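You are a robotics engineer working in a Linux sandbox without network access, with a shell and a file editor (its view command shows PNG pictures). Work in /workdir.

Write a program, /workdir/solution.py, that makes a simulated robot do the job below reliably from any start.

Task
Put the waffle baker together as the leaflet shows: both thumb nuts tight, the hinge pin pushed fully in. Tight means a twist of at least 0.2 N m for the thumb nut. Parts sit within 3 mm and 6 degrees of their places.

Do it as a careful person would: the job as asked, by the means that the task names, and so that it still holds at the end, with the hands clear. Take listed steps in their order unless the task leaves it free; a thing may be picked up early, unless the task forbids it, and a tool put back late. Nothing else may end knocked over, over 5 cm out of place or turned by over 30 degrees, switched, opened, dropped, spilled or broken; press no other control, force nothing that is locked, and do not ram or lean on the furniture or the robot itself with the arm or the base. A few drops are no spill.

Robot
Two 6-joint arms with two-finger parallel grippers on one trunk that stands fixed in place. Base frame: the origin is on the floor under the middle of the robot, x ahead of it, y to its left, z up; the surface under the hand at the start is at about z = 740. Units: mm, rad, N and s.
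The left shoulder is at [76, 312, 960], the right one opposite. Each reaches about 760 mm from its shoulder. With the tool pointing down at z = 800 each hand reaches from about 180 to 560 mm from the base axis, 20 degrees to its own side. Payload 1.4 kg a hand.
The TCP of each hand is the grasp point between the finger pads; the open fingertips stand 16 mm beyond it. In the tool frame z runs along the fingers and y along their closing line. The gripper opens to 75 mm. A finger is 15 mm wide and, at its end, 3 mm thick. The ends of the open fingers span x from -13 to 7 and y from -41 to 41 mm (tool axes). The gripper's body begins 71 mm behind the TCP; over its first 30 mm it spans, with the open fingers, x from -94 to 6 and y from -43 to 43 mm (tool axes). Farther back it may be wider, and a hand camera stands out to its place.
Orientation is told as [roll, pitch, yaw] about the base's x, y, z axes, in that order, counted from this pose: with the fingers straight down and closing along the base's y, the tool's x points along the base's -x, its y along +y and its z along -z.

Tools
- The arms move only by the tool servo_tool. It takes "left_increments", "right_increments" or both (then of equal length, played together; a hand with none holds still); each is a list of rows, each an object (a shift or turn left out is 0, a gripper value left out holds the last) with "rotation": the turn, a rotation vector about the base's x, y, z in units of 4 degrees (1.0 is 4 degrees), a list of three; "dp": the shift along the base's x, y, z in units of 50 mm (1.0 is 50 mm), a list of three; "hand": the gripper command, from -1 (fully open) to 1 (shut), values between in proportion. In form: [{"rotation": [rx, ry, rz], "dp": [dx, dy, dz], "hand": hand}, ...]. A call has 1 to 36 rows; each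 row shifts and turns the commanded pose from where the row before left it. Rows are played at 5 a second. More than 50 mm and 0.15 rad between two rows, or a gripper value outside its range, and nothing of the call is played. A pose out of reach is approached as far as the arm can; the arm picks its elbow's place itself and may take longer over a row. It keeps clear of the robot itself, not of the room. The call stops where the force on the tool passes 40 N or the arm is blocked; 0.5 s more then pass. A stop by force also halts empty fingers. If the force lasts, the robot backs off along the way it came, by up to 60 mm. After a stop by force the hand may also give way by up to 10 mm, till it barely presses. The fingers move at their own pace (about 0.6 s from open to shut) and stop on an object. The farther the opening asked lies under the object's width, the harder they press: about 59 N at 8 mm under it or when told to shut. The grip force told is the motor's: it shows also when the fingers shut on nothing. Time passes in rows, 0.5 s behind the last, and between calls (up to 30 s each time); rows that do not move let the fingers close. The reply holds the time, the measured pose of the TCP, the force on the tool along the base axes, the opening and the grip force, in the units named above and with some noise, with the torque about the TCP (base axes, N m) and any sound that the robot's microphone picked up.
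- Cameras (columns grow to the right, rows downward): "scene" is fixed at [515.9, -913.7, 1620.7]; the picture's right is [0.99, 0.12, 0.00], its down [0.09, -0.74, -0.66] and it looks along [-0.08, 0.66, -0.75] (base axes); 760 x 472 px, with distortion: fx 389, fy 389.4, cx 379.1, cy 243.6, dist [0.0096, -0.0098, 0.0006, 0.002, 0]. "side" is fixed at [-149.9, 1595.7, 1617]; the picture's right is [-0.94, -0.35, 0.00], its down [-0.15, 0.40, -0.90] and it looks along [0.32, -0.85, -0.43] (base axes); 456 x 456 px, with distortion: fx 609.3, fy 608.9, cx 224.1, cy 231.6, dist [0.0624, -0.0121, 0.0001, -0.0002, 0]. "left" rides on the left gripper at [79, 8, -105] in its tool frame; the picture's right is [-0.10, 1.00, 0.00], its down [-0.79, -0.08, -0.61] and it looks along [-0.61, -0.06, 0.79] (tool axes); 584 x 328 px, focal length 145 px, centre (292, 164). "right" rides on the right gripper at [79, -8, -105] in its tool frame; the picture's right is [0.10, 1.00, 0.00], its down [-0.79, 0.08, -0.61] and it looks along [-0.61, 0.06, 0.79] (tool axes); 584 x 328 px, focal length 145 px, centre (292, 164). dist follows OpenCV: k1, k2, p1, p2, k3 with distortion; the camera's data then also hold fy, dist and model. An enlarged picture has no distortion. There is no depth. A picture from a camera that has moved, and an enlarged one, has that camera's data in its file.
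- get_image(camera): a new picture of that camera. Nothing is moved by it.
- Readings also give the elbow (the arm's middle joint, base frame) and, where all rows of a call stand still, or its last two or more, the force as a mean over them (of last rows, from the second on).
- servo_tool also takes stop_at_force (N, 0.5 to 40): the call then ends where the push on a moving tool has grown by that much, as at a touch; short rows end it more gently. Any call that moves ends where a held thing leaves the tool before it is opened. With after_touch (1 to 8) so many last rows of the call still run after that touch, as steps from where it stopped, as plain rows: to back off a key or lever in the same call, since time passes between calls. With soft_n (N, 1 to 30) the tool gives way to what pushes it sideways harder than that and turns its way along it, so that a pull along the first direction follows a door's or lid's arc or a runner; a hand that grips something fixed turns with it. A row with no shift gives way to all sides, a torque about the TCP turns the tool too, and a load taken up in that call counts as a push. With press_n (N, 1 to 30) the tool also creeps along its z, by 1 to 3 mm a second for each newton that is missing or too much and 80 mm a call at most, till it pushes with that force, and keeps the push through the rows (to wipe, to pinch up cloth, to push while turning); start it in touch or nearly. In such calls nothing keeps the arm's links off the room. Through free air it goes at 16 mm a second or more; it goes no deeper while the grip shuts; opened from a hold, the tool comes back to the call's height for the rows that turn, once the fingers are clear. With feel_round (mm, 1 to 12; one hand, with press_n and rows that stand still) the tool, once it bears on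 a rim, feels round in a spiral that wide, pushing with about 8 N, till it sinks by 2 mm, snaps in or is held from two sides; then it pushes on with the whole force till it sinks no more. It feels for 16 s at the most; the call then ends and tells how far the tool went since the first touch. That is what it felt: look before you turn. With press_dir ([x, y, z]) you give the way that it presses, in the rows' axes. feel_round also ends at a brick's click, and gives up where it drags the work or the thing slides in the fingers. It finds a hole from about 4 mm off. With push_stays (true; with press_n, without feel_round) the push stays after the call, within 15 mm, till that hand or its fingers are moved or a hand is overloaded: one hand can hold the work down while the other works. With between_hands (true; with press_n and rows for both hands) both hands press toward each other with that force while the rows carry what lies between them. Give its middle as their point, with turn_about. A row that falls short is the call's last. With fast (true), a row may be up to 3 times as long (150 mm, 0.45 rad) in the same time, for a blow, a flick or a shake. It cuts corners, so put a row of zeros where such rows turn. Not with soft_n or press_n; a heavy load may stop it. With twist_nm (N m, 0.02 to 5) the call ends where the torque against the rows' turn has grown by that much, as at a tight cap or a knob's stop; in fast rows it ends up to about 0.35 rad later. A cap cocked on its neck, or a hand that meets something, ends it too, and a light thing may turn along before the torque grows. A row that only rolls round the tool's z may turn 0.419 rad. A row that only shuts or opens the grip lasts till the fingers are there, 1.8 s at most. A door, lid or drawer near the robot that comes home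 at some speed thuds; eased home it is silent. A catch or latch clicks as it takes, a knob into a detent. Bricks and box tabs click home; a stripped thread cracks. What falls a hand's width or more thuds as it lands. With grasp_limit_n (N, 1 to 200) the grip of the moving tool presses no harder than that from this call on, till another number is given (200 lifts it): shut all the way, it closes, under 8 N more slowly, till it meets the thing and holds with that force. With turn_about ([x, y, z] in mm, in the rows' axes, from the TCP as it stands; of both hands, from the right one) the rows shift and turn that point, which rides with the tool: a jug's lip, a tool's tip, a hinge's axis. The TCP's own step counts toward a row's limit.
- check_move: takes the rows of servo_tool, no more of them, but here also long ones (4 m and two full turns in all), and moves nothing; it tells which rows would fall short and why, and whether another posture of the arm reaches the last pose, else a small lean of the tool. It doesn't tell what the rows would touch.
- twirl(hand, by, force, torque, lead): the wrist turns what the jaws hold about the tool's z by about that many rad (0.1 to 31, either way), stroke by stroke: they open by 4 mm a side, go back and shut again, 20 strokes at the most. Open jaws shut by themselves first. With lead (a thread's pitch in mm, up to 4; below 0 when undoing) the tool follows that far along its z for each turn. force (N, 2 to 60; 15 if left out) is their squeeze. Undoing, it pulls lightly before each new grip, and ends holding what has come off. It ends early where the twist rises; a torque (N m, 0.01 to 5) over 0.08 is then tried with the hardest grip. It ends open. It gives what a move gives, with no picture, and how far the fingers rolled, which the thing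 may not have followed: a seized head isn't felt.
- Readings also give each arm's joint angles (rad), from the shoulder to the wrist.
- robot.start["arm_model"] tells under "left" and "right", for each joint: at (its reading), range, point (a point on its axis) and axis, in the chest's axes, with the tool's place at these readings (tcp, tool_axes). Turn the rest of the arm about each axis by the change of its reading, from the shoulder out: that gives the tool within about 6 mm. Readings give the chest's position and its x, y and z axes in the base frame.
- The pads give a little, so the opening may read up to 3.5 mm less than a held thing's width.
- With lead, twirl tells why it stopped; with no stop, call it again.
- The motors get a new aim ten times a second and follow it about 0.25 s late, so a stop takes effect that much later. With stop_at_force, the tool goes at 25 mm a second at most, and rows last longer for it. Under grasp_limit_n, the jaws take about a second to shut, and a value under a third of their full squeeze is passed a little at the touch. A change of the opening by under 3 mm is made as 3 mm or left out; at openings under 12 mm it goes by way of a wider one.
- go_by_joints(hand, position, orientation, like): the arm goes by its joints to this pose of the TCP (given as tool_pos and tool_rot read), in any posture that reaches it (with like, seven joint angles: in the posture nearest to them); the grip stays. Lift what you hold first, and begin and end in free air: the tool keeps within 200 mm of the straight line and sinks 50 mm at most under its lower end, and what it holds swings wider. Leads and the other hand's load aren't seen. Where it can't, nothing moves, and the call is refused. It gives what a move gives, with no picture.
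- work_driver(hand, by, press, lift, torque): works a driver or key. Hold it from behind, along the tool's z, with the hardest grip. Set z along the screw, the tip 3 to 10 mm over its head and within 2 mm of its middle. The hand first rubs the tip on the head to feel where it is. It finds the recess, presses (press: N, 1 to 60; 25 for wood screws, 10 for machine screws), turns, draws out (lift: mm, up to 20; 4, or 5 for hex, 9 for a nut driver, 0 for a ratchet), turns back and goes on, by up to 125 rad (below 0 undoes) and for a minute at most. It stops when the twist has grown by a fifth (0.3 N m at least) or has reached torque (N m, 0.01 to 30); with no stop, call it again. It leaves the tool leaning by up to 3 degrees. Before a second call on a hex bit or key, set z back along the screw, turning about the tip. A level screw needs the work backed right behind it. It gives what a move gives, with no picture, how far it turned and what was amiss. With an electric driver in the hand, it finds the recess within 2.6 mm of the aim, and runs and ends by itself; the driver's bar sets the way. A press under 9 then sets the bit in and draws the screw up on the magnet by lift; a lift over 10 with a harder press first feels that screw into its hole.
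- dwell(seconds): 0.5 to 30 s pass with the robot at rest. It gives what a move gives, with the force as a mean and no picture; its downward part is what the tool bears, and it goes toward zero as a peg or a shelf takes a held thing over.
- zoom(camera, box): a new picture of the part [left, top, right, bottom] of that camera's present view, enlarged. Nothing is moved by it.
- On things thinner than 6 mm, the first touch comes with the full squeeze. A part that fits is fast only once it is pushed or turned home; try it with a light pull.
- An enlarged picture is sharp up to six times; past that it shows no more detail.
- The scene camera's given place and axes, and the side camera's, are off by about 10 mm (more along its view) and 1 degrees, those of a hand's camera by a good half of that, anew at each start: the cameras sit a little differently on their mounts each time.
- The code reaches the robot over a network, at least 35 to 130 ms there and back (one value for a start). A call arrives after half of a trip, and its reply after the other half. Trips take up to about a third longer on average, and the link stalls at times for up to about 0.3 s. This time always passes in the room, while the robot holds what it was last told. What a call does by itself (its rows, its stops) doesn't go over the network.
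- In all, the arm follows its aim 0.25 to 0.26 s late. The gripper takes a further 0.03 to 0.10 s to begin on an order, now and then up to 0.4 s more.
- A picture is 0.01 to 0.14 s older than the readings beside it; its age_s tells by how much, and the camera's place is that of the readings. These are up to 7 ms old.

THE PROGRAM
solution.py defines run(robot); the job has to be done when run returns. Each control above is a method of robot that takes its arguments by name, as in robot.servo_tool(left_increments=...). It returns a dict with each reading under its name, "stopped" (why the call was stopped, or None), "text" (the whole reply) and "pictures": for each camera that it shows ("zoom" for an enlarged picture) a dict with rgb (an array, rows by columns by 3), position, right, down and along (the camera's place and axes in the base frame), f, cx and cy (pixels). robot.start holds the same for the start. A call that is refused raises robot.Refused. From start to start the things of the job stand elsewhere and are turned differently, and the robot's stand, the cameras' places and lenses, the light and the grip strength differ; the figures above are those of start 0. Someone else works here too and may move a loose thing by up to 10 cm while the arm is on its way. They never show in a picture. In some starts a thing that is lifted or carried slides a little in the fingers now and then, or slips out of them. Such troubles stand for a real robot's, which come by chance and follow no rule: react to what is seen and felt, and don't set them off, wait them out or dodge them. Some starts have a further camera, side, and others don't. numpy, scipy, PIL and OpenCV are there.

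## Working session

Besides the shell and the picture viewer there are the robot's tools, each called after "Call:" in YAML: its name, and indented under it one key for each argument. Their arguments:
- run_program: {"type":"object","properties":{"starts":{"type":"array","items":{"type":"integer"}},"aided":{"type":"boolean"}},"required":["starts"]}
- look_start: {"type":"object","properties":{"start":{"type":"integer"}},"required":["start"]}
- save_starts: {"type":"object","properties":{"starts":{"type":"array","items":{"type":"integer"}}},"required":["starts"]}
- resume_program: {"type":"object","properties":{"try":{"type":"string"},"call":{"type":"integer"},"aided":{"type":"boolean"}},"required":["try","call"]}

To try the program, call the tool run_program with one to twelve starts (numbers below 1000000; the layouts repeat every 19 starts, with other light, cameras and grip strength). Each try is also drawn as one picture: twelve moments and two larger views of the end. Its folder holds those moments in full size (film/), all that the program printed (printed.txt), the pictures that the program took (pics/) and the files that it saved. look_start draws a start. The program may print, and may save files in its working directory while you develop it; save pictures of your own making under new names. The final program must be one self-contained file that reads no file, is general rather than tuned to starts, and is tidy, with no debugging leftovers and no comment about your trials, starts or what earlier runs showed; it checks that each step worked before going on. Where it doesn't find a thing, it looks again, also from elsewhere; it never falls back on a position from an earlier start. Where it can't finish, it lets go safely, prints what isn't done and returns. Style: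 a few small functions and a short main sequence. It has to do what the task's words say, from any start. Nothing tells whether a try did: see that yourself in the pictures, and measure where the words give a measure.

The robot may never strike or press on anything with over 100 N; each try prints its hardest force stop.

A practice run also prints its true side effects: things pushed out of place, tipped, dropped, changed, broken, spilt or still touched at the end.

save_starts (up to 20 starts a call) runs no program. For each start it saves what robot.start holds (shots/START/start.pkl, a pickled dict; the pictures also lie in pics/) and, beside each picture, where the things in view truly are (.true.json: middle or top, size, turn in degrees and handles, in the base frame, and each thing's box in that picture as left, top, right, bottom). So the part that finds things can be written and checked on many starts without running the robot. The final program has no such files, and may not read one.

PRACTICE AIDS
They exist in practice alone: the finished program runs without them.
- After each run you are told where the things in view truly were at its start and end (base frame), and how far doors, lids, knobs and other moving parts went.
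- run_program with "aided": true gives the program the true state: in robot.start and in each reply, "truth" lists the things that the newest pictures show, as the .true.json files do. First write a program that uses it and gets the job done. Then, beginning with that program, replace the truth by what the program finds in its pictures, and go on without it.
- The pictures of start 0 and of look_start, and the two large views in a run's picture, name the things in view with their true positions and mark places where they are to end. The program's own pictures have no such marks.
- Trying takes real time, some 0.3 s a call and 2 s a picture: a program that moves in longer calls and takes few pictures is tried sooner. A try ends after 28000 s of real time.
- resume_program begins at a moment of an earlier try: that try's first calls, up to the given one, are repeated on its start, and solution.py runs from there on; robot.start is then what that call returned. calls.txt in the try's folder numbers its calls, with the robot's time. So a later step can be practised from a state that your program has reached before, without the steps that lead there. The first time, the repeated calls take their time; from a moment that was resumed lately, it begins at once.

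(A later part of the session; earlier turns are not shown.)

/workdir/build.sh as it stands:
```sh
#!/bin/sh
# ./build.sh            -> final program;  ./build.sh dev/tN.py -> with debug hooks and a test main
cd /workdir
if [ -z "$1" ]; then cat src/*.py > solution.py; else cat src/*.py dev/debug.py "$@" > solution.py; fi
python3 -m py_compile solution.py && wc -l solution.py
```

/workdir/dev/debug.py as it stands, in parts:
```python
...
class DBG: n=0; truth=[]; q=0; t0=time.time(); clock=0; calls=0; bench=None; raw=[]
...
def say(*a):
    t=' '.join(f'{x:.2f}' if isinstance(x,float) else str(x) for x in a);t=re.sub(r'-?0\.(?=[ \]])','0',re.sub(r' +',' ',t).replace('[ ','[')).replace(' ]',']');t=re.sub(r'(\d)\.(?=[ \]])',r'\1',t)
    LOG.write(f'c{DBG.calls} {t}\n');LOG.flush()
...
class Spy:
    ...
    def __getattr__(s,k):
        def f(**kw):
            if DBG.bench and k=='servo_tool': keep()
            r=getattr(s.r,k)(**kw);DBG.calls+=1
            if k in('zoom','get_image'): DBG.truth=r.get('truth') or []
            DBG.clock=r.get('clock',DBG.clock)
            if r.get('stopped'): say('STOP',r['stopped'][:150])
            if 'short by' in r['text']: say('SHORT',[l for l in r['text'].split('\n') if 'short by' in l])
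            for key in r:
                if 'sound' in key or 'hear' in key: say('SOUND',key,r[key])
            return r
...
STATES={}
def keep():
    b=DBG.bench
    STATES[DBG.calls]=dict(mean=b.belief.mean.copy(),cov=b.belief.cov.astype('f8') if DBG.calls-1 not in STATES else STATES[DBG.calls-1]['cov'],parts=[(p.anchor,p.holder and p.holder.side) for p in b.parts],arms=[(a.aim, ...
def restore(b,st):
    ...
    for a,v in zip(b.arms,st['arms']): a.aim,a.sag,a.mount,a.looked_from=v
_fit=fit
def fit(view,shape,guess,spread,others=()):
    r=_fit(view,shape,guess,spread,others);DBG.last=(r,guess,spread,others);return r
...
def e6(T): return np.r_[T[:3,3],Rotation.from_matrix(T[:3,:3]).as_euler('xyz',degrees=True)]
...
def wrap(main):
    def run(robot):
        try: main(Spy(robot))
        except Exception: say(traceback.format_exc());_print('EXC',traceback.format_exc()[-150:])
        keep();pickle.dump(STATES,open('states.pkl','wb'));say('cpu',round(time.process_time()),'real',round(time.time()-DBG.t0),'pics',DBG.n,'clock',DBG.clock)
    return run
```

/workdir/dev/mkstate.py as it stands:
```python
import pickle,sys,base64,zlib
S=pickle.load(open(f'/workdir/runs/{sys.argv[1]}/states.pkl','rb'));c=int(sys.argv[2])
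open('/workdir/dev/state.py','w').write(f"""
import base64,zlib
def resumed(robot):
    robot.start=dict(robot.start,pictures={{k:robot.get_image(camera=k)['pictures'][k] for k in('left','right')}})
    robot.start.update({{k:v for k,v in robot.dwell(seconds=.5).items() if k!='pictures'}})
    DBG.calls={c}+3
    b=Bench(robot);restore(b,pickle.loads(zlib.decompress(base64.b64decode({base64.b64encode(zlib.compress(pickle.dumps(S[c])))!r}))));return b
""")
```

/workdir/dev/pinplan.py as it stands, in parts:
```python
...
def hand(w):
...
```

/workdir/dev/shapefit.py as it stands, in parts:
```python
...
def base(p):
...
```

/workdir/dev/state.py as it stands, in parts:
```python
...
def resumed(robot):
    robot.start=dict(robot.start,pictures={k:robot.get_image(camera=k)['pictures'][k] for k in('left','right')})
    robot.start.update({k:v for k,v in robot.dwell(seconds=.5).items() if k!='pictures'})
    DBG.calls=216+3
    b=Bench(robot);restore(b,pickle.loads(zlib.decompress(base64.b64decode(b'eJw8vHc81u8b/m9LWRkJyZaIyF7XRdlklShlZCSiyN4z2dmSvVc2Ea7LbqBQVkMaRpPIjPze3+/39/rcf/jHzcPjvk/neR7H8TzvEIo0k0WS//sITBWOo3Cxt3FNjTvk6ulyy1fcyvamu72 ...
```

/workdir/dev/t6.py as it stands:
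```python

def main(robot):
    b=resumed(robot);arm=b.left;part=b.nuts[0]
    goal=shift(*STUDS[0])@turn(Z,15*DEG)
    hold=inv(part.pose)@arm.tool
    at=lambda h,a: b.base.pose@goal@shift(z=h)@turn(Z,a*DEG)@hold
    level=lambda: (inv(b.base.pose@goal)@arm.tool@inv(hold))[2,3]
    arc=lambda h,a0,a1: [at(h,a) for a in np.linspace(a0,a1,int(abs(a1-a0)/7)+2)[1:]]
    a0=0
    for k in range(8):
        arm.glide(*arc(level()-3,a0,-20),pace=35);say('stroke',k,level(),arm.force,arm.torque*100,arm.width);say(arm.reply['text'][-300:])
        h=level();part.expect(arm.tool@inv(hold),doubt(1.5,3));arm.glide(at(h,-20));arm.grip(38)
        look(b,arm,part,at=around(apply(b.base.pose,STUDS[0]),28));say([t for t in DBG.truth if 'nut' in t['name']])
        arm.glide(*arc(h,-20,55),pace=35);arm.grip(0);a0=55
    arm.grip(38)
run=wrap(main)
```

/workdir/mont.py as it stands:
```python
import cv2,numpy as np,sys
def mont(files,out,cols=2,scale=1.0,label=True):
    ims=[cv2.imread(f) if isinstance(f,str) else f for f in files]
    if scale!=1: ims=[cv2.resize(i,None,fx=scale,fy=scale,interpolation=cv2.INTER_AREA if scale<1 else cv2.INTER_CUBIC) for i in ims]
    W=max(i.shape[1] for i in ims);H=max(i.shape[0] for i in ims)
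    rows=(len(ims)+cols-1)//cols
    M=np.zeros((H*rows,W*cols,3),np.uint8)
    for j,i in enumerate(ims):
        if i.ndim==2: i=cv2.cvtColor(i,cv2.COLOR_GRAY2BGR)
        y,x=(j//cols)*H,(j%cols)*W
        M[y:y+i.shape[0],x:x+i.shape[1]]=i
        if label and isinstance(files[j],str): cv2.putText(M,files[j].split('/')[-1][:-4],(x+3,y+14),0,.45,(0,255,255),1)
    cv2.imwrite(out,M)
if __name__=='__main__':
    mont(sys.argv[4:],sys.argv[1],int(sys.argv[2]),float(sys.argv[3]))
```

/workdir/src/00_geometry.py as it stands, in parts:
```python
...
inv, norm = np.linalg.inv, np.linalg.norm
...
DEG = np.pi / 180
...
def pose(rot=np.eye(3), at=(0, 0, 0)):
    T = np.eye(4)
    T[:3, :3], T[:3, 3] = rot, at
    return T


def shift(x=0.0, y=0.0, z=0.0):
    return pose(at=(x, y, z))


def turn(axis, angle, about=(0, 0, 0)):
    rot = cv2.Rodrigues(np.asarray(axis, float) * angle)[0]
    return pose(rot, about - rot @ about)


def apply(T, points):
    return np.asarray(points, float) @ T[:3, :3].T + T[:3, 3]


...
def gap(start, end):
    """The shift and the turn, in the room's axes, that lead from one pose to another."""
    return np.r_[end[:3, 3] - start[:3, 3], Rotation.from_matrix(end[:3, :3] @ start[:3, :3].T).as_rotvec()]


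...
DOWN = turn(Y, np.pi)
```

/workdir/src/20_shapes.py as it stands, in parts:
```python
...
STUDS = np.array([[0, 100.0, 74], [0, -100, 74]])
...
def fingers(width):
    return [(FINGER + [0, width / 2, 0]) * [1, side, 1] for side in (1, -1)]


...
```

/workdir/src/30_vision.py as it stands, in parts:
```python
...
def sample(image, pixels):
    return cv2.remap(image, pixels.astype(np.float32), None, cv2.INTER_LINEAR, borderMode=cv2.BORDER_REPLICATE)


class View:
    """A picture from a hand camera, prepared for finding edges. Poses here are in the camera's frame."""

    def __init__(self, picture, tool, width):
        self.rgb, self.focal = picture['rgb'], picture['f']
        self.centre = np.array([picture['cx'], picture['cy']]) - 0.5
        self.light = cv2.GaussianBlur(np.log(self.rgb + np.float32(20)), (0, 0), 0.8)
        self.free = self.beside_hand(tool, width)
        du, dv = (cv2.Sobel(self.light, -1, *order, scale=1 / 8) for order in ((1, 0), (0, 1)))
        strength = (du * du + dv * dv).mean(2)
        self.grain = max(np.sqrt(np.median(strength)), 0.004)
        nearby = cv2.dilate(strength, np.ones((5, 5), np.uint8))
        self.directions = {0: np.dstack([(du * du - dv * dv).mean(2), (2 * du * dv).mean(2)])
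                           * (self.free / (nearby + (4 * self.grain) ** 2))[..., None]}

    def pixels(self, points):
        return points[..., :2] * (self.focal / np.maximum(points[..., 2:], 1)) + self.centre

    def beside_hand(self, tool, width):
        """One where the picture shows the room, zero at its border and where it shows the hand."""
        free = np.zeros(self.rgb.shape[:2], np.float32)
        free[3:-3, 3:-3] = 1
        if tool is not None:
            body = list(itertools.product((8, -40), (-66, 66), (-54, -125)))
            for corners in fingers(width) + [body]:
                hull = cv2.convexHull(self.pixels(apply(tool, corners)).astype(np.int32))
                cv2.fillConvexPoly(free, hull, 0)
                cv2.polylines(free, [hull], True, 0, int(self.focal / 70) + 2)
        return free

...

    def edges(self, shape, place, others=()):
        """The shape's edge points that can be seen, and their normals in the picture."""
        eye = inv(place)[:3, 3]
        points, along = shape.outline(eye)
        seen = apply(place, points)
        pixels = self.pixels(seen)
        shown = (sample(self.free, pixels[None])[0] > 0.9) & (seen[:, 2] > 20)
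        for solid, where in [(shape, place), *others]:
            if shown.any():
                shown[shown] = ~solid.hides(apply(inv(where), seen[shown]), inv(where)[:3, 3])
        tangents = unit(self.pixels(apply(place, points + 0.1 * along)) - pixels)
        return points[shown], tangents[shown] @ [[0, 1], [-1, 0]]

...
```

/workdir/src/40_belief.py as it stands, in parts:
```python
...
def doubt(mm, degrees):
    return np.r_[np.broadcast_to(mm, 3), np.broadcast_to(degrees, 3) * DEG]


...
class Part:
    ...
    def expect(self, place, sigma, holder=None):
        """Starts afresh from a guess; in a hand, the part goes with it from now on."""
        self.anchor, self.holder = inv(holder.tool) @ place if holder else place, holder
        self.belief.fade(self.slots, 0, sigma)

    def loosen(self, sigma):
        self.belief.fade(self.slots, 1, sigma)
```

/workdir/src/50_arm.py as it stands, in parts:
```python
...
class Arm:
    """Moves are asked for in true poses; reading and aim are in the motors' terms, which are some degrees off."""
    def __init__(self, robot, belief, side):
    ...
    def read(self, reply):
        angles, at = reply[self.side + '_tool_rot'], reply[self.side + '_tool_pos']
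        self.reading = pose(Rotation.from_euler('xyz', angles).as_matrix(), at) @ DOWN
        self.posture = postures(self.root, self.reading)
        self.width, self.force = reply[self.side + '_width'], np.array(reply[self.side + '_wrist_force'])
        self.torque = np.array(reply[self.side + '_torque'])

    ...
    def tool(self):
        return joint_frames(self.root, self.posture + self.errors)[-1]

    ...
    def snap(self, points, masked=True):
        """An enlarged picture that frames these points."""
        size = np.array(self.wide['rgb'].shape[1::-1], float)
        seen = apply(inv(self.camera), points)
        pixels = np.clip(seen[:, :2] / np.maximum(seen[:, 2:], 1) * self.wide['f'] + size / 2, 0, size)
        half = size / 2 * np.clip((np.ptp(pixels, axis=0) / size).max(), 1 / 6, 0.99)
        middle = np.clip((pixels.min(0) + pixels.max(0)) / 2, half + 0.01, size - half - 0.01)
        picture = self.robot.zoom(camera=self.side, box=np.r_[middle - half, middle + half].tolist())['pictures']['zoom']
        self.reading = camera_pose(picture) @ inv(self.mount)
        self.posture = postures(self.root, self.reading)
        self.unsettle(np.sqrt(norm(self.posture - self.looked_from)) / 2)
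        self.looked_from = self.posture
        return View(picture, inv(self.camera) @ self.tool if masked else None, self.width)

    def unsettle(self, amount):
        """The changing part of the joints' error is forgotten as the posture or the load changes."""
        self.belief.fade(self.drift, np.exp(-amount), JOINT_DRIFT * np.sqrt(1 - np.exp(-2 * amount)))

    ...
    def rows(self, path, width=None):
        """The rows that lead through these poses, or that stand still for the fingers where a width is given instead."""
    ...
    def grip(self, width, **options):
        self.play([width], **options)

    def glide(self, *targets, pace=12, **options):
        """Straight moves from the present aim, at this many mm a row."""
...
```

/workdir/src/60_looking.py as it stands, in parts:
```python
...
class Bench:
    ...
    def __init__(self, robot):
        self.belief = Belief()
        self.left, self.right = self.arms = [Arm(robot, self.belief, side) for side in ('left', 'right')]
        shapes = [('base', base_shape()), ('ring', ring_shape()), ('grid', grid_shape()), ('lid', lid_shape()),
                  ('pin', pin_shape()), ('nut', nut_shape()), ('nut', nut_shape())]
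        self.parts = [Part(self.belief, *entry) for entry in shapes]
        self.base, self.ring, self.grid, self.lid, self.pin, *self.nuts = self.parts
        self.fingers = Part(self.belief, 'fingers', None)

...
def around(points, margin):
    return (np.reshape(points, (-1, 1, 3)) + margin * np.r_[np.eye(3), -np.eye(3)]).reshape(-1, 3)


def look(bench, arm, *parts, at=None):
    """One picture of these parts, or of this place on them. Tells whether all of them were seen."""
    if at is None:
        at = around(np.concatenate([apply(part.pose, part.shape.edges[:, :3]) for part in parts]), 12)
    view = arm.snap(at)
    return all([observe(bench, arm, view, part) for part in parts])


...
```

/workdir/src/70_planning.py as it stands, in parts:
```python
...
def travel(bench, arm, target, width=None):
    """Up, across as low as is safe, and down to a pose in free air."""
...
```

```bash
cd /workdir && cut -c1-330 runs/014_start5/log.txt | head -40; python3 mont.py v/a.png 2 0.8 runs/013_start5/o021.jpg runs/014_start5/o00[1-3].jpg
```

```text
c220 SHORT ['left hand out of reach, approached as far as the arm can: row 6 (row 6: the arm is stretched; short by 29.0 mm and 0.122 rad)']
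c220 stroke 0 85.99 [-2.4 1.2 0.1] [-3 1 -2] 24.90
c220 width: 10.3
right_grasp_force: 0.1
right_joint angles: [-0.475, -0.016, 0.0, 1.749, 1.189, 1.625, 0.091]
right_elbow: [74.1, -307.1, 1224.0]
left joints allow a turn about the tool's z of: [0.0, -1.92]
chest position: [-0.1, 0.0, 959.8]
chest axes: [[1.0, 0.0, 0.0], [0.0, 1.0, 0.0], [0.0, 0.0, 1.0]]
c223 o1 l nut q0.00 n0 inn [0 0 0 0 0 0] at [87.6 67.1 160 -12.3 -16.9 47.7] err [187 -200.4 155.9] tilt 90
c223 [{'name': 'thumb nut', 'centre': [426.0, 106.0, 753.0], 'size': [26.0, 26.0, 19.0], 'yaw': -20.0, 'tilt': 90, 'foot_top_z': [735.0, 771.0]}, {'name': 'thumb nut', 'centre': [347.0, 181.0, 749.0], 'size': [26.0, 26.0, 19.0], 'yaw': 8.0, 'tilt': 0, 'foot_top_z': [740.0, 759.0]}]
c226 stroke 1 -7.36 [-8.2 3.7 -0.5] [-2 -9 7] 0.00
c226 th: 10.3
right_grasp_force: 0.0
right_joint angles: [-0.475, -0.016, 0.0, 1.749, 1.189, 1.625, 0.091]
right_elbow: [74.1, -307.1, 1224.0]
left joints allow a turn about the tool's z of: [1.396, -2.618]
chest position: [-0.1, 0.0, 959.8]
chest axes: [[1.0, 0.0, 0.0], [0.0, 1.0, 0.0], [0.0, 0.0, 1.0]]
c229 o2 l nut q0.12 n62 inn [2.9 -0.2 4.4 -2.6 -0.2 0.3] at [4 96.7 66.6 -1.3 -0.9 -4.6] err [178.6 -185.7 63.3] tilt 90
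c229 [{'name': 'thumb nut', 'centre': [358.0, 131.0, 753.0], 'size': [26.0, 26.0, 19.0], 'yaw': -20.0, 'tilt': 90, 'foot_top_z': [738.0, 768.0]}, {'name': 'thumb nut', 'centre': [347.0, 181.0, 749.0], 'size': [26.0, 26.0, 19.0], 'yaw': 8.0, 'tilt': 0, 'foot_top_z': [740.0, 759.0]}]
c232 stroke 2 2.35 [-7.8 3.2 -0.5] [0 -6 6] 0.00
c232 th: 10.3
right_grasp_force: 0.2
right_joint angles: [-0.475, -0.016, 0.0, 1.749, 1.189, 1.625, 0.091]
right_elbow: [74.1, -307.1, 1224.0]
left joints allow a turn about the tool's z of: [1.396, -2.618]
chest position: [-0.1, 0.0, 959.8]
chest axes: [[1.0, 0.0, 0.0], [0.0, 1.0, 0.0], [0.0, 0.0, 1.0]]
c235 o3 l nut q0.14 n63 inn [0.3 -0.1 -0.7 -1.2 -2.4 0] at [4.9 97.4 76.3 -1.3 -1.1 -4.5] err [179.6 -185.1 73] tilt 90
c235 [{'name': 'thumb nut', 'centre': [358.0, 131.0, 753.0], 'size': [26.0, 26.0, 19.0], 'yaw': -20.0, 'tilt': 90, 'foot_top_z': [738.0, 768.0]}, {'name': 'thumb nut', 'centre': [347.0, 181.0, 749.0], 'size': [26.0, 26.0, 19.0], 'yaw': 8.0, 'tilt': 0, 'foot_top_z': [740.0, 759.0]}]
c238 stroke 3 13.41 [-8.4 5.4 -1] [-1 -2 3] 0.00
c238 th: 10.3
right_grasp_force: 0.0
right_joint angles: [-0.475, -0.016, 0.0, 1.749, 1.189, 1.625, 0.091]
right_elbow: [74.1, -307.1, 1224.0]
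left joints allow a turn about the tool's z of: [1.396, -2.618]
chest position: [-0.1, 0.0, 959.8]
chest axes: [[1.0, 0.0, 0.0], [0.0, 1.0, 0.0], [0.0, 0.0, 1.0]]
c241 o4 l nut q0.14 n27 inn [-5.1 -4.9 -1.1 0.8 -1.8 -0.1] at [4.2 97.1 87.4 -1.2 -1.2 -4.5] err [178.9 -185.3 84] tilt 90
```

View /workdir/v/a.png

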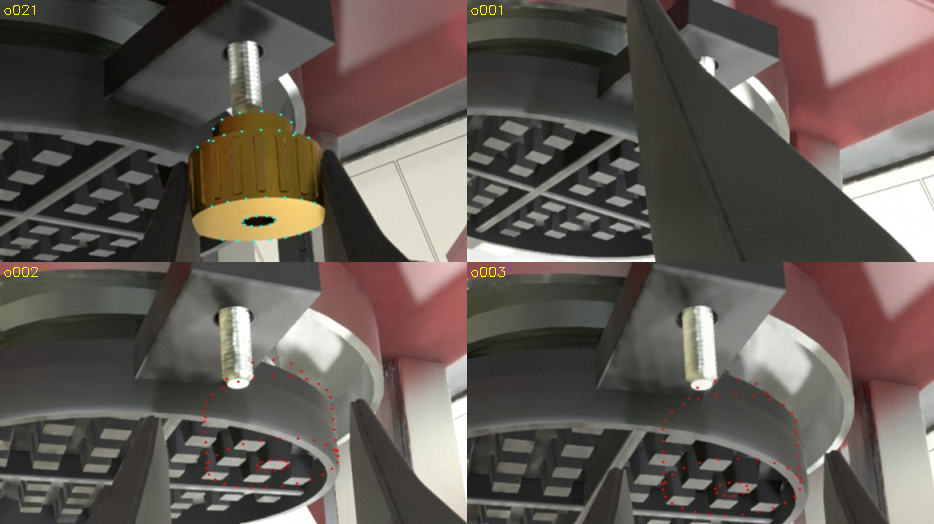

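```bash
cd /workdir && python3 - <<'E'
s=open('dev/debug.py').read()
s=s.replace("            if DBG.bench and k=='servo_tool': keep()\n","")
s=s.replace("_fit=fit\n","_rows=Arm.rows\ndef rows(self,*a,**k): keep();return _rows(self,*a,**k)\nArm.rows=rows\n_fit=fit\n")
s=s.replace("cov=b.belief.cov.astype('f8') if DBG.calls-1 not in STATES else STATES[DBG.calls-1]['cov']","cov=b.belief.cov.copy()")
open('dev/debug.py','w').write(s)
E
sed -i "s/;say(arm.reply\['text'\]\[-300:\])//; s/say(\[t for t in DBG.truth if 'nut' in t\['name'\]\])/say([(t['centre'],t['yaw'],t['tilt']) for t in DBG.truth if 'nut' in t['name']][:1])/" dev/t6.py
python3 dev/mkstate.py 013_start5 214 && sed -i 's/DBG.calls=214/DBG.calls=216/' dev/state.py && ./build.sh dev/state.py dev/t6.py
```

```text
998 solution.py
```

Call:
resume_program:
  try: "013_start5"
  call: 216
  aided: true

```text
start 5: the program ran to its end; ended at 313 s after 52 calls; force stops 0; side effects: none; picture: runs/015_start5/film.png
truly, at the start (base frame, mm): waffle baker base middle [507.0, -148.0, 784.0], turned -97.0 degrees; drip ring middle [532.0, 79.0, 750.0], turned -99.0 degrees; waffle grid middle [363.0, -572.0, 749.0], turned -169.0 degrees; waffle baker lid middle [478.0, -359.0, 770.0], turned -97.0 degrees; hinge pin middle [601.0, 252.0, 747.0], turned -92.0 degrees; thumb nut middle [320.0, 114.0, 749.0], turned 23.0 degrees; thumb nut middle [347.0, 181.0, 749.0], turned 8.0 degrees; small parts board middle [504.0, 290.0, 748.0], turned -96.0 degrees
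truly, at the end (base frame, mm): waffle baker base middle [507.0, -148.0, 784.0], turned -97.0 degrees; drip ring middle [522.0, -150.0, 772.0], turned -113.0 degrees; waffle grid middle [523.0, -149.0, 799.0], turned -97.0 degrees; waffle baker lid middle [478.0, -359.0, 770.0], turned -97.0 degrees; hinge pin middle [601.0, 252.0, 747.0], turned -92.0 degrees; thumb nut middle [689.0, 320.0, 753.0], turned -94.0 degrees; thumb nut middle [347.0, 181.0, 749.0], turned 8.0 degrees; waffle baker leaflet middle [789.0, -173.0, 873.0], turned -101.0 degrees; small parts board middle [504.0, 290.0, 748.0], turned -96.0 degrees
```

```bash
cd /workdir && cut -c1-230 runs/015_start5/log.txt | head -40; python3 mont.py v/a.png 3 0.6 runs/015_start5/o00[1-8].jpg
```

```text
c220 stroke 0 -0.40 [-9.5 4.3 -0.2] [-1 -6 4] 24.90
c223 o1 l nut q0.12 n65 inn [1.1 -0.1 2 2.7 0.2 -0.1] at [2 98.5 73.6 -0.7 -0.5 -5.1] err [-124.1 -71.8 70.2] tilt 59
c223 [([659.0, 19.0, 753.0], 101.0, 59)]
c226 stroke 1 3.53 [-4.3 1.6 -0.2] [-1 -3 7] 0.00
c229 o2 l nut q0.10 n65 inn [0.9 0.6 0.6 2.7 0 -0.1] at [2.1 98.1 77.5 -0.5 -0.9 -4.8] err [187.9 -234.3 78.2] tilt 0
c229 [([689.0, 320.0, 753.0], -94.0, 90)]
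c232 stroke 2 7.49 [-2 0.6 0.1] [4 -1 3] 0.00
c235 o3 l nut q0.15 n34 inn [-2.1 -4.2 3.4 0.2 -0.9 -0.3] at [2.1 98.4 81.5 -0.5 -1.2 -4.9] err [187.9 -233.9 82.1] tilt 0
c235 [([689.0, 320.0, 753.0], -94.0, 90)]
c238 stroke 3 9.74 [-9.2 4.5 0] [2 -2 2] 0.00
c241 o4 l nut q0.13 n33 inn [-3.3 -1.8 1.7 3.6 -4.6 -0.1] at [1.7 98.5 83.7 -0.5 -0.7 -4.9] err [187.6 -233.8 84.4] tilt 0
c241 [([689.0, 320.0, 753.0], -94.0, 90)]
c244 stroke 4 11.09 [-9.6 5.1 -0.7] [-1 -3 3] 0.00
c247 o5 l nut q0.12 n27 inn [-2.5 -3.8 1.7 -0.8 -2.9 -0.2] at [2.3 98.7 85.1 -0.6 -1 -4.9] err [188.2 -233.7 85.7] tilt 0
c247 [([689.0, 320.0, 753.0], -94.0, 90)]
c250 stroke 5 13.72 [-10.3 5.3 -0.2] [-3 -5 7] 0.00
c253 o6 l nut q0.15 n26 inn [-4.2 -2.8 -0.3 1.4 -1.9 -0.2] at [1.5 98.7 87.7 -0.3 -0.9 -4.8] err [187.4 -233.6 88.4] tilt 0
c253 [([689.0, 320.0, 753.0], -94.0, 90)]
c256 stroke 6 15.86 [-8.6 5.3 -0.9] [0 -3 4] 0.00
c259 o7 l nut q0.13 n34 inn [-5.7 -0.5 -4 1.7 -3.7 -0.5] at [2 98.6 89.9 -0.5 -1 -4.8] err [187.8 -233.7 90.5] tilt 0
c259 [([689.0, 320.0, 753.0], -94.0, 90)]
c262 stroke 7 17.08 [-7.3 3.4 -0.7] [-1 -3 9] 0.00
c265 o8 l nut q0.13 n32 inn [-6.8 -1.5 -2.9 -2.1 -3.2 -0.2] at [2.3 99.6 91.1 -0.4 -0.9 -4.8] err [188.2 -232.8 91.7] tilt 0
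c265 [([689.0, 320.0, 753.0], -94.0, 90)]
c268 cpu 1 real 41 pics 8 clock 313.20
```

View /workdir/v/a.png

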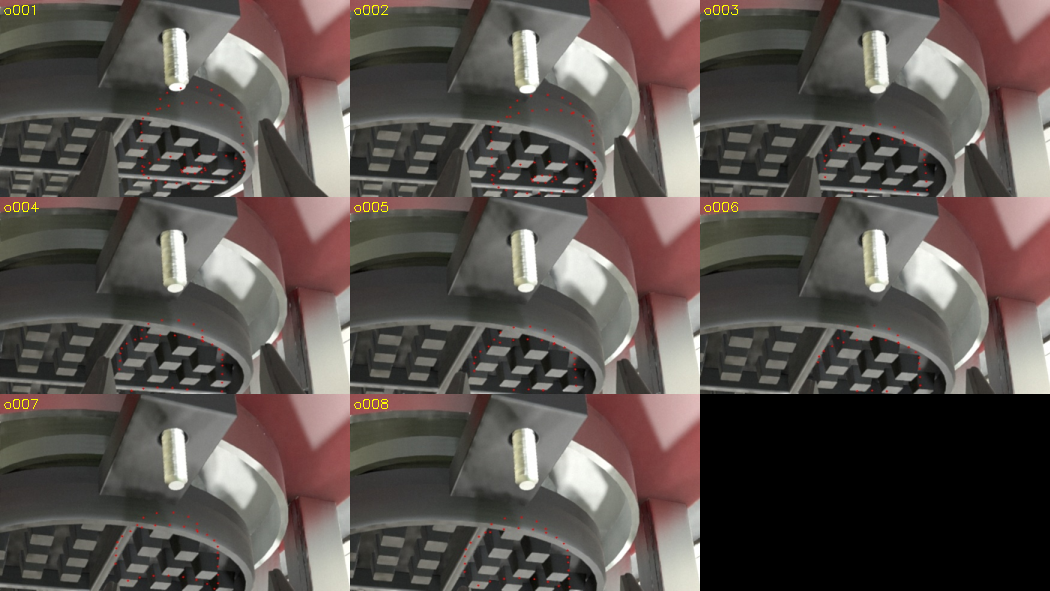

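```bash
cd /workdir && cat > dev/t6.py <<'E'

def main(robot):
    b=resumed(robot);arm=b.left;part=b.nuts[0]
    goal=shift(*STUDS[0])@turn(Z,15*DEG)
    hold=inv(part.pose)@arm.tool
    at=lambda h,a: b.base.pose@goal@shift(z=h)@turn(Z,a*DEG)@hold
    where=lambda: e6(inv(b.base.pose@goal)@arm.tool@inv(hold))
    level=lambda: where()[2]
    arc=lambda h,a0,a1: [at(h,a) for a in np.linspace(a0,a1,int(abs(a1-a0)/7)+2)[1:]]
    def lk():
        look(b,arm,part,at=around(apply(b.base.pose,STUDS[0]),28));say([(t['centre'],t['yaw'],t['tilt']) for t in DBG.truth if 'nut' in t['name']][:1])
    say('sag',arm.sag*[1,1,1,57,57,57],where());lk()
    r=robot.servo_tool(left_increments=[{}]*10,press_n=10,press_dir=[0,0,-1],feel_round=6);arm.read(r);arm.aim=arm.reading;arm.sag*=0
    say(r['text'][:420],where(),arm.force);lk()
    hold=inv(shift(z=level())@b.base.pose@goal)@arm.tool
    a0=0
    for k in range(4):
        arm.glide(*arc(level()-2,a0,-20),pace=35);say('stroke',k,where(),arm.force,arm.torque*100,arm.width)
        h=level();part.expect(arm.tool@inv(hold),doubt(1.5,3));arm.glide(at(h,-20));arm.grip(38)
        lk()
        arm.glide(*arc(h,-20,55),pace=35);arm.grip(0);a0=55
    arm.grip(38)
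run=wrap(main)
E
./build.sh dev/state.py dev/t6.py
```

```text
1005 solution.py
```

Call:
resume_program:
  try: "013_start5"
  call: 216
  aided: true

```text
start 5: the program ran to its end; ended at 291 s after 31 calls; force stops 1, the hardest at 43 N; side effects: wb base is still touched; wb pan is still touched; wb grid is still touched; picture: runs/016_start5/film.png
truly, at the start (base frame, mm): waffle baker base middle [507.0, -148.0, 784.0], turned -97.0 degrees; drip ring middle [532.0, 79.0, 750.0], turned -99.0 degrees; waffle grid middle [363.0, -572.0, 749.0], turned -169.0 degrees; waffle baker lid middle [478.0, -359.0, 770.0], turned -97.0 degrees; hinge pin middle [601.0, 252.0, 747.0], turned -92.0 degrees; thumb nut middle [320.0, 114.0, 749.0], turned 23.0 degrees; thumb nut middle [347.0, 181.0, 749.0], turned 8.0 degrees; small parts board middle [504.0, 290.0, 748.0], turned -96.0 degrees
truly, at the end (base frame, mm): waffle baker base middle [508.0, -148.0, 784.0], turned -97.0 degrees; drip ring middle [524.0, -151.0, 772.0], turned -121.0 degrees; waffle grid middle [524.0, -149.0, 799.0], turned -97.0 degrees; waffle baker lid middle [478.0, -359.0, 770.0], turned -97.0 degrees; hinge pin middle [601.0, 252.0, 747.0], turned -92.0 degrees; thumb nut middle [553.0, 199.0, 753.0], turned -58.0 degrees; thumb nut middle [347.0, 181.0, 749.0], turned 8.0 degrees; waffle baker leaflet middle [789.0, -173.0, 873.0], turned -101.0 degrees; small parts board middle [504.0, 291.0, 748.0], turned -96.0 degrees
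```

```bash
cd /workdir && cut -c1-330 runs/016_start5/log.txt | head -40; python3 mont.py v/a.png 3 0.6 runs/016_start5/o00[1-6].jpg
```

```text
c219 sag [1.1 -1.8 2.8 -0.5 -0.6 -0.1] [1.7 -1.7 0 -0.6 -0.7 0]
c220 o1 l nut* q0.49 n40 inn [0 0 0 0 0 0.1] at [2.2 98.7 74.1 -0.5 -0.6 15.1] err [-3 1.3 -0.3] tilt 0
c220 [([538.0, -54.0, 824.0], 34.0, 0)]
c221 clock: 254.9
left_tool_pos: [534.4, -54.4, 839.4]
left_tool_rot: [-0.038, -0.702, -0.904]
left_wrist_force: [-7.1, 4.1, 9.9]
left_mean force: [-0.03, -0.04, 9.2]
left_torque: [0.06, 0.2, -0.05]
left_width: 24.9
left_grasp_force: 55.4
left_joint angles: [0.593, 0.939, 0.0, 1.124, 0.41, 1.335, -0.243]
left_elbow: [253.2, 169.8, 1115.9]
right_tool_pos: [304.0, -431.0, 999.5]
right_tool_rot: [-0.033, -0.223, -0.567]
righ [2.5 -3.7 -2.4 -3.3 -1 -0.6] [-7.1 4.1 9.9]
c222 o2 l nut* q0.45 n40 inn [0 0 0 0 0 0.1] at [3.1 97 71.7 -3.3 -1 14.6] err [-4.3 1.9 -2.6] tilt 3
c222 [([540.0, -56.0, 824.0], 33.0, 3)]
c223 stroke 0 [0 0.9 -3 0.1 -0.8 -19.5] [-5.8 2.9 12.5] [9 7 6] 24.90
c226 o3 l nut q0.12 n66 inn [1.9 0.8 1.1 2.2 0.5 -0.1] at [-0.2 100.8 71 0.1 -0.8 -4.5] err [-98.1 -81.3 66.6] tilt 89
c226 [([631.0, 31.0, 754.0], 113.0, 89)]
c229 stroke 1 [-0.5 2.2 -18.1 1 -0.2 -19.4] [-7.9 4.3 10.5] [4 -11 9] 4.90
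c232 o4 l nut q0.08 n57 inn [-1.2 0.6 -0.2 -2.7 -0.1 0.1] at [-1.1 102 55.9 1 -0.2 -4.4] err [-20.8 -248.3 52.6] tilt 90
c232 [([553.0, 199.0, 753.0], -58.0, 90)]
c235 stroke 2 [-22.7 17.6 -50.8 2.3 5.9 -19.6] [-12.1 7.8 6.1] [-12 -21 -1] 0.00
c238 o5 l nut q0.00 n0 inn [0 0 0 0 0 0] at [-26.5 111.1 23.2 2.3 5.9 -4.6] err [-44 -236.6 19.8] tilt 90
c238 [([553.0, 199.0, 753.0], -58.0, 90)]
c241 stroke 3 [-28.2 8.4 -61 -1 6.5 -20.1] [-6.6 6.5 21.7] [-14 -19 3] 0.00
c244 o6 l nut q0.00 n0 inn [0 0 0 0 0 0] at [-29.4 100.9 13 -1 6.5 -5.1] err [-47.8 -245.9 9.6] tilt 90
c244 [([553.0, 199.0, 753.0], -58.0, 90)]
c245 STOP stopped in row 6 (left hand): the force on the tool passed its limit at 43 N (the readings are from after the stop); the commanded pose is now the mea
c247 cpu 1 real 72 pics 6 clock 291.10
```

View /workdir/v/a.png

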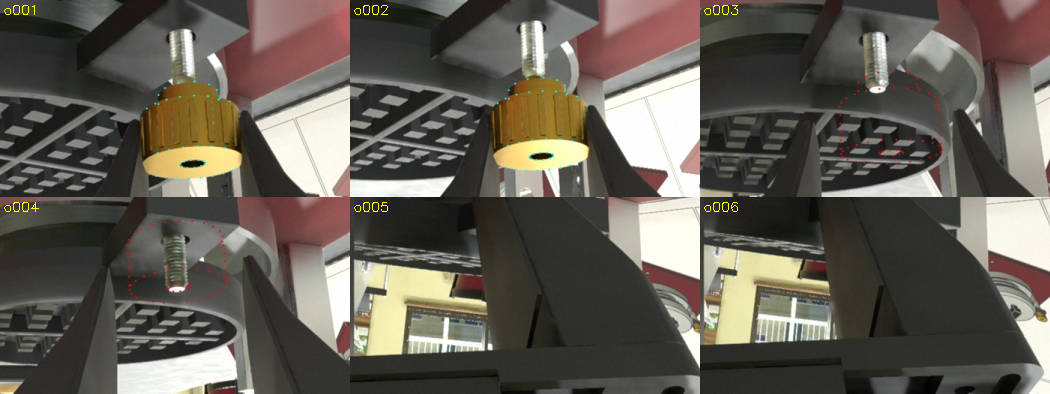

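```bash
cd /workdir && cat > dev/t6.py <<'E'

def main(robot):
    b=resumed(robot);arm=b.left;part=b.nuts[0];eye=b.right
    goal=shift(*STUDS[0])@turn(Z,15*DEG)
    stud=lambda: apply(b.base.pose,STUDS[0])
    facing=np.arctan2(*(stud()-eye.root)[1::-1])
    travel(b,eye,shift(*stud())@turn(Z,facing)@turn(Y,-60*DEG)@DOWN@shift(.2*240-79,0,105-240),0)
    look(b,eye,b.base,b.grid)
    part.loosen(doubt(2,1))
    def lk(t):
        for a in(eye,arm):
            a.unsettle(.5 if a is arm else 0)
            look(b,a,b.grid,b.base,part,at=around(stud(),28))
        say(t,'=====',e6(inv(b.base.pose@goal)@part.pose),[(t['centre'],t['yaw'],t['tilt']) for t in DBG.truth if 'nut' in t['name']][:1],arm.force,arm.reading[:3,3])
    aim=lambda h,a=0: b.base.pose@goal@shift(z=h)@turn(Z,a*DEG)@inv(part.pose)@arm.tool
    def nudge(dz):
        d=gap(arm.tool,aim(0))[:3];d[2]=dz
        r=robot.servo_tool(left_increments=[{'dp':(d/100).tolist()}]*2);arm.read(r);arm.aim=shift(*d)@arm.aim
    lk('start')
    for dz in(2,0,-1,-1,-1,-1,-1.5,-1.5,-2,-2,-2):
        nudge(dz);lk(dz)
run=wrap(main)
E
python3 dev/mkstate.py 013_start5 210 && sed -i 's/DBG.calls=210/DBG.calls=212/' dev/state.py && ./build.sh dev/state.py dev/t6.py
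```

```text
1004 solution.py
```

Call:
resume_program:
  try: "013_start5"
  call: 212
  aided: true

```text
start 5: the program ran to its end; ended at 257 s after 40 calls; force stops 0; side effects: wb nut0 is still touched; picture: runs/017_start5/film.png
truly, at the start (base frame, mm): waffle baker base middle [507.0, -148.0, 784.0], turned -97.0 degrees; drip ring middle [532.0, 79.0, 750.0], turned -99.0 degrees; waffle grid middle [363.0, -572.0, 749.0], turned -169.0 degrees; waffle baker lid middle [478.0, -359.0, 770.0], turned -97.0 degrees; hinge pin middle [601.0, 252.0, 747.0], turned -92.0 degrees; thumb nut middle [320.0, 114.0, 749.0], turned 23.0 degrees; thumb nut middle [347.0, 181.0, 749.0], turned 8.0 degrees; small parts board middle [504.0, 290.0, 748.0], turned -96.0 degrees
truly, at the end (base frame, mm): waffle baker base middle [507.0, -148.0, 784.0], turned -97.0 degrees; drip ring middle [522.0, -150.0, 772.0], turned -113.0 degrees; waffle grid middle [523.0, -149.0, 799.0], turned -97.0 degrees; waffle baker lid middle [478.0, -359.0, 770.0], turned -97.0 degrees; hinge pin middle [601.0, 252.0, 747.0], turned -92.0 degrees; thumb nut middle [536.0, -52.0, 823.0], turned 34.0 degrees; thumb nut middle [347.0, 181.0, 749.0], turned 8.0 degrees; waffle baker leaflet middle [789.0, -173.0, 873.0], turned -101.0 degrees; small parts board middle [504.0, 290.0, 748.0], turned -96.0 degrees
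```

```bash
cd /workdir && cut -c1-200 runs/017_start5/log.txt | head -10; grep -E "=====|STOP|Error|SOUND" runs/017_start5/log.txt; python3 mont.py v/a.png 2 0.8 runs/017_start5/o00[23].jpg runs/017_start5/o02[45].jpg
```

```text
c217 o1 r base q0.26 n135 inn [2 0.1 2.2 0.2 -0.3 -0.2] at [521.6 -150.4 740 0.1 0 -6.6] err [-1.3 -0.6 0.5] tilt 0
c217 o1 r grid q0.46 n418 inn [2.5 -0.4 2.3 0.1 -0.3 -0.3] at [-0.3 0.3 50.3 0 0.2 0.3] err [-1.8 -1.1 0.3] tilt 0
c218 o2 r grid q0.50 n113 inn [0.1 0.2 0.2 0 0 0] at [-0.3 0.3 50.3 0 0.2 0.3] err [-1.8 -1.1 0.3] tilt 0
c218 o2 r base q0.16 n16 inn [-0.1 0.1 0 0 0 0] at [521.5 -150.3 740 0.1 0 -6.7] err [-1.4 -0.5 0.5] tilt 0
c218 o2 r nut* q0.20 n66 inn [-0.8 -2.4 -0.8 0.8 -0.4 -0.4] at [0.1 99.6 76.3 -0.2 -0.3 14.9] err [-2.9 1.5 2] tilt 1
c219 o3 l grid q0.39 n149 inn [-0.5 -0.6 1.5 -0.2 0 -0.1] at [-0.3 0.3 50.3 0 0.2 0.3] err [-1.8 -1.1 0.3] tilt 0
c219 o3 l base q0.46 n27 inn [0.1 -0.4 0 -0.1 -0.1 -0.1] at [521.5 -150.3 740 0.1 0 -6.7] err [-1.4 -0.5 0.5] tilt 0
c219 o3 l nut* q0.47 n40 inn [-0.1 0.2 0.1 0.1 0 0] at [0 99.8 75.9 0 -0.1 15] err [-2.9 1.6 1.6] tilt 1
c219 start ===== [0 -0.2 1.9 0 -0.1 0] [([536.0, -53.0, 824.0], 34.0, 1)] [3.2 -2.1 -1.7] [531.8 -52.7 843.8]
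c221 o4 r grid q0.52 n113 inn [0 0 0 0 0 0] at [-0.3 0.3 50.3 0 0.2 0.3] err [-1.8 -1.1 0.3] tilt 0
c219 start ===== [0 -0.2 1.9 0 -0.1 0] [([536.0, -53.0, 824.0], 34.0, 1)] [3.2 -2.1 -1.7] [531.8 -52.7 843.8]
c222 2 ===== [0.7 -1.1 3.7 -0.1 -0.3 0] [([537.0, -53.0, 826.0], 34.0, 0)] [-2.3 2.3 -2.1] [532.4 -53.1 845.9]
c225 0 ===== [-0.4 0 3 0.1 -0.2 0] [([536.0, -52.0, 826.0], 34.0, 1)] [4.8 -3.1 -1.2] [531.8 -51.3 845.3]
c228 -1 ===== [-0.1 -0.3 3.7 0 -0.3 0] [([536.0, -52.0, 826.0], 34.0, 0)] [-2.1 1.3 -0.5] [532.3 -50.9 845.6]
c231 -1 ===== [-0.1 -0.4 3.6 0 -0.3 -0.1] [([536.0, -52.0, 826.0], 34.0, 0)] [-2 2.5 -0.3] [532.3 -50.9 845.6]
c234 -1 ===== [-1 0.5 0.8 0.1 -0.2 -0.1] [([535.0, -52.0, 824.0], 34.0, 1)] [3.9 -2.9 -1.1] [531.1 -50.7 843]
c237 -1 ===== [0 0 1.9 0 -0.4 -0.1] [([536.0, -52.0, 825.0], 34.0, 0)] [-2.3 0.6 -0.7] [532.3 -50.6 843.7]
c240 -1.50 ===== [0.1 0.1 0.9 0.1 -0.4 0] [([536.0, -52.0, 824.0], 34.0, 0)] [-0.4 -1 0.1] [532.6 -50.4 842.6]
c243 -1.50 ===== [0.3 -0.2 0.6 0 -0.4 0] [([536.0, -52.0, 823.0], 34.0, 0)] [-6.2 2.8 1.4] [532.4 -50.8 841.3]
c246 -2 ===== [0.2 -0.1 0.6 0 -0.4 0] [([536.0, -52.0, 823.0], 34.0, 0)] [-0.1 1.3 4.4] [532.3 -50.8 841.1]
c249 -2 ===== [0.4 -0.4 0.3 -0.2 -0.4 0] [([536.0, -52.0, 823.0], 34.0, 0)] [-5.8 4.5 5.1] [532.5 -50.7 840.9]
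c252 -2 ===== [0.2 -0.2 0.3 -0.2 -0.5 0] [([536.0, -52.0, 823.0], 34.0, 0)] [0.9 0.4 9.4] [531.9 -50.6 840.5]
```

View /workdir/v/a.png

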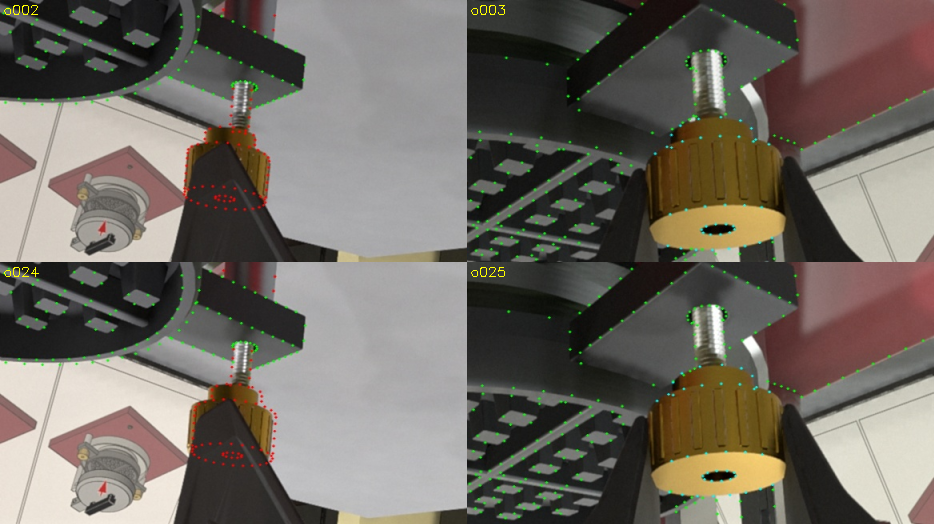

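```bash
cd /workdir && python3 - <<'E'
s=open('src/30_vision.py').read()
old=s[s.index("    def beside_hand(self"):s.index("    def edges(self, shape")]
new='''    def hand_depths(self, hands):
        """How far the camera sees at each pixel before it meets a hand; zero at the border and for its own hand."""
        depths = np.zeros(self.rgb.shape[:2], np.float32)
        depths[3:-3, 3:-3] = 2000
        for tool, width, own in hands:
            body = list(itertools.product((8, -40 if own else -94), (-66, 66), (-54, -125)))
            for corners in (apply(tool, corners) for corners in fingers(width) + [body]):
                if own or corners[:, 2].min() > 20:
                    hull, depth = cv2.convexHull(self.pixels(corners).astype(np.int32)), 0 if own else corners[3, 2]
                    covered = cv2.fillConvexPoly(np.zeros(depths.shape, np.uint8), hull, 1)
                    cv2.polylines(covered, [hull], True, 1, int(self.focal / 70) + 2)
                    np.minimum(depths, depth, out=depths, where=covered > 0)
        return depths

    def in_sight(self, points):
        return (20 < points[:, 2]) & (points[:, 2] < sample(self.depths, self.pixels(points)[None])[0])

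    def shows(self, shape, place):
        """The share of the shape that lies in the picture and beside the hands."""
        return self.in_sight(apply(place, shape.edges[:, :3])).mean()

'''
s=s.replace(old,new)
s=s.replace("def __init__(self, picture, tool, width):","def __init__(self, picture, hands):").replace("self.free = self.beside_hand(tool, width)","self.depths = self.hand_depths(hands)").replace("(self.free / (nearby","((self.depths > 0) / (nearby")
s=s.replace("        shown = (sample(self.free, pixels[None])[0] > 0.9) & (seen[:, 2] > 20)\n","        shown = self.in_sight(seen)\n")
open('src/30_vision.py','w').write(s)
s=open('src/50_arm.py').read()
s=s.replace("        return View(picture, inv(self.camera) @ self.tool if masked else None, self.width)",
"        return View(picture, [(inv(self.camera) @ arm.tool, arm.width, arm is self) for arm in (self, self.other) if masked])")
open('src/50_arm.py','w').write(s)
s=open('src/60_looking.py').read()
s=s.replace("for side in ('left', 'right')]\n","for side in ('left', 'right')]\n        self.left.other, self.right.other = self.right, self.left\n")
open('src/60_looking.py','w').write(s)
E
sed -i 's/for dz in(2,0,-1,-1,-1,-1,-1.5,-1.5,-2,-2,-2):/for dz in(2,0,-1,-1,-1,-1,-1.5,-1.5,-2,-2):/' dev/t6.py
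./build.sh dev/state.py dev/t6.py
```

```text
1009 solution.py
```

Call:
resume_program:
  try: "013_start5"
  call: 212
  aided: true

```text
start 5: the program ran to its end; ended at 257 s after 39 calls; force stops 0; side effects: wb nut0 is still touched; picture: runs/018_start5/film.png
truly, at the start (base frame, mm): waffle baker base middle [507.0, -148.0, 784.0], turned -97.0 degrees; drip ring middle [532.0, 79.0, 750.0], turned -99.0 degrees; waffle grid middle [363.0, -572.0, 749.0], turned -169.0 degrees; waffle baker lid middle [478.0, -359.0, 770.0], turned -97.0 degrees; hinge pin middle [601.0, 252.0, 747.0], turned -92.0 degrees; thumb nut middle [320.0, 114.0, 749.0], turned 23.0 degrees; thumb nut middle [347.0, 181.0, 749.0], turned 8.0 degrees; small parts board middle [504.0, 290.0, 748.0], turned -96.0 degrees
truly, at the end (base frame, mm): waffle baker base middle [507.0, -148.0, 784.0], turned -97.0 degrees; drip ring middle [522.0, -150.0, 772.0], turned -113.0 degrees; waffle grid middle [523.0, -149.0, 799.0], turned -97.0 degrees; waffle baker lid middle [478.0, -359.0, 770.0], turned -97.0 degrees; hinge pin middle [601.0, 252.0, 747.0], turned -92.0 degrees; thumb nut middle [539.0, -50.0, 824.0], turned 34.0 degrees; thumb nut middle [347.0, 181.0, 749.0], turned 8.0 degrees; waffle baker leaflet middle [789.0, -173.0, 873.0], turned -101.0 degrees; small parts board middle [504.0, 290.0, 748.0], turned -96.0 degrees
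```

```bash
cd /workdir && R=runs/018_start5; grep nut $R/log.txt| cut -c1-200 | head -6; grep -E "=====|STOP|Error|SOUND" $R/log.txt; python3 mont.py v/a.png 2 0.8 $R/o00[23].jpg $R/o02[23].jpg
```

```text
c220 o2 r nut* q0.35 n32 inn [-0.8 -2.1 -0.9 0.7 -0.6 -0.5] at [-0.1 97.1 75.6 0.5 -0.9 14.4] err [-3.3 -1 1.3] tilt 1
c221 o3 l nut* q0.05 n42 inn [0.8 0.4 -0.2 0.1 0 0] at [0 97.5 74.9 0.7 -0.7 14.4] err [-3.2 -0.7 0.6] tilt 1
c223 o4 r nut* q0.24 n34 inn [-0.2 -0.9 -0.2 0 -0.1 0.8] at [1.7 100.1 76.8 0.5 -1 14.6] err [-2.2 0.7 0.5] tilt 0
c224 o5 l nut* q0.04 n42 inn [1 0.4 -0.3 0.1 0 -0.1] at [0.8 98.5 76.4 0.5 -0.9 14.4] err [-3.3 -0.8 0.1] tilt 0
c226 o6 r nut* q0.11 n29 inn [-0.1 1.3 0.7 0.2 0.1 0.1] at [-0.9 100.3 75.8 0.6 -0.8 14.3] err [-3.8 -0.8 -0.4] tilt 1
c227 o7 l nut* q0.08 n46 inn [0.5 0.2 -0.2 0 -0.1 -0.1] at [0 100.3 77 0.6 -0.9 14.5] err [-2.8 -1 -0.3] tilt 0
c221 start ===== [-0.7 -2.4 0.9 0.7 -0.7 -0.6] [([536.0, -53.0, 824.0], 34.0, 1)] [4.1 -3 -1.7] [531.9 -52.7 843.7]
c224 2 ===== [0.3 -1.7 2.4 0.5 -0.9 -0.6] [([537.0, -52.0, 826.0], 34.0, 0)] [7.2 -4.5 -1.6] [533.7 -50.2 845.4]
c227 0 ===== [0.1 0.3 3 0.6 -0.9 -0.5] [([536.0, -50.0, 827.0], 34.0, 0)] [-3.4 1.4 -0.7] [532.9 -48.2 845.9]
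c230 -1 ===== [-1.6 1.4 2.4 0.9 -1.1 0] [([535.0, -49.0, 825.0], 34.0, 1)] [5.5 -4 0] [531.7 -47.9 844.9]
c233 -1 ===== [1.3 -1.1 4.6 0.5 -1.5 0.1] [([538.0, -51.0, 828.0], 34.0, 0)] [-4.6 2.4 -1.5] [534.8 -49.2 846.6]
c236 -1 ===== [-0.5 1.4 1.3 0.9 -1.3 0.7] [([537.0, -48.0, 824.0], 34.0, 1)] [1.2 -2 -0.5] [533.5 -47.1 843.4]
c239 -1 ===== [1.8 -0.7 2.4 0.6 -1.6 0.7] [([539.0, -50.0, 825.0], 34.0, 0)] [-4 2 -0.6] [535.4 -49.1 843.9]
c242 -1.50 ===== [1 -0.1 0.7 0.6 -1.8 0.8] [([539.0, -50.0, 824.0], 34.0, 0)] [5.7 -4.1 3] [534.9 -48 842.4]
c245 -1.50 ===== [1.1 -0.3 0.7 0.5 -1.8 0.8] [([539.0, -50.0, 824.0], 34.0, 0)] [4.9 -4 5.1] [534.9 -48 842]
c248 -2 ===== [1.1 -0.2 0.8 0.3 -1.9 0.8] [([539.0, -50.0, 824.0], 34.0, 0)] [3.8 -2.1 4.3] [534.7 -47.7 841.7]
c251 -2 ===== [1.2 -0.6 0.7 0.1 -1.9 0.7] [([539.0, -50.0, 824.0], 34.0, 0)] [3.5 -2.6 6.2] [534.7 -48.2 841.5]
```

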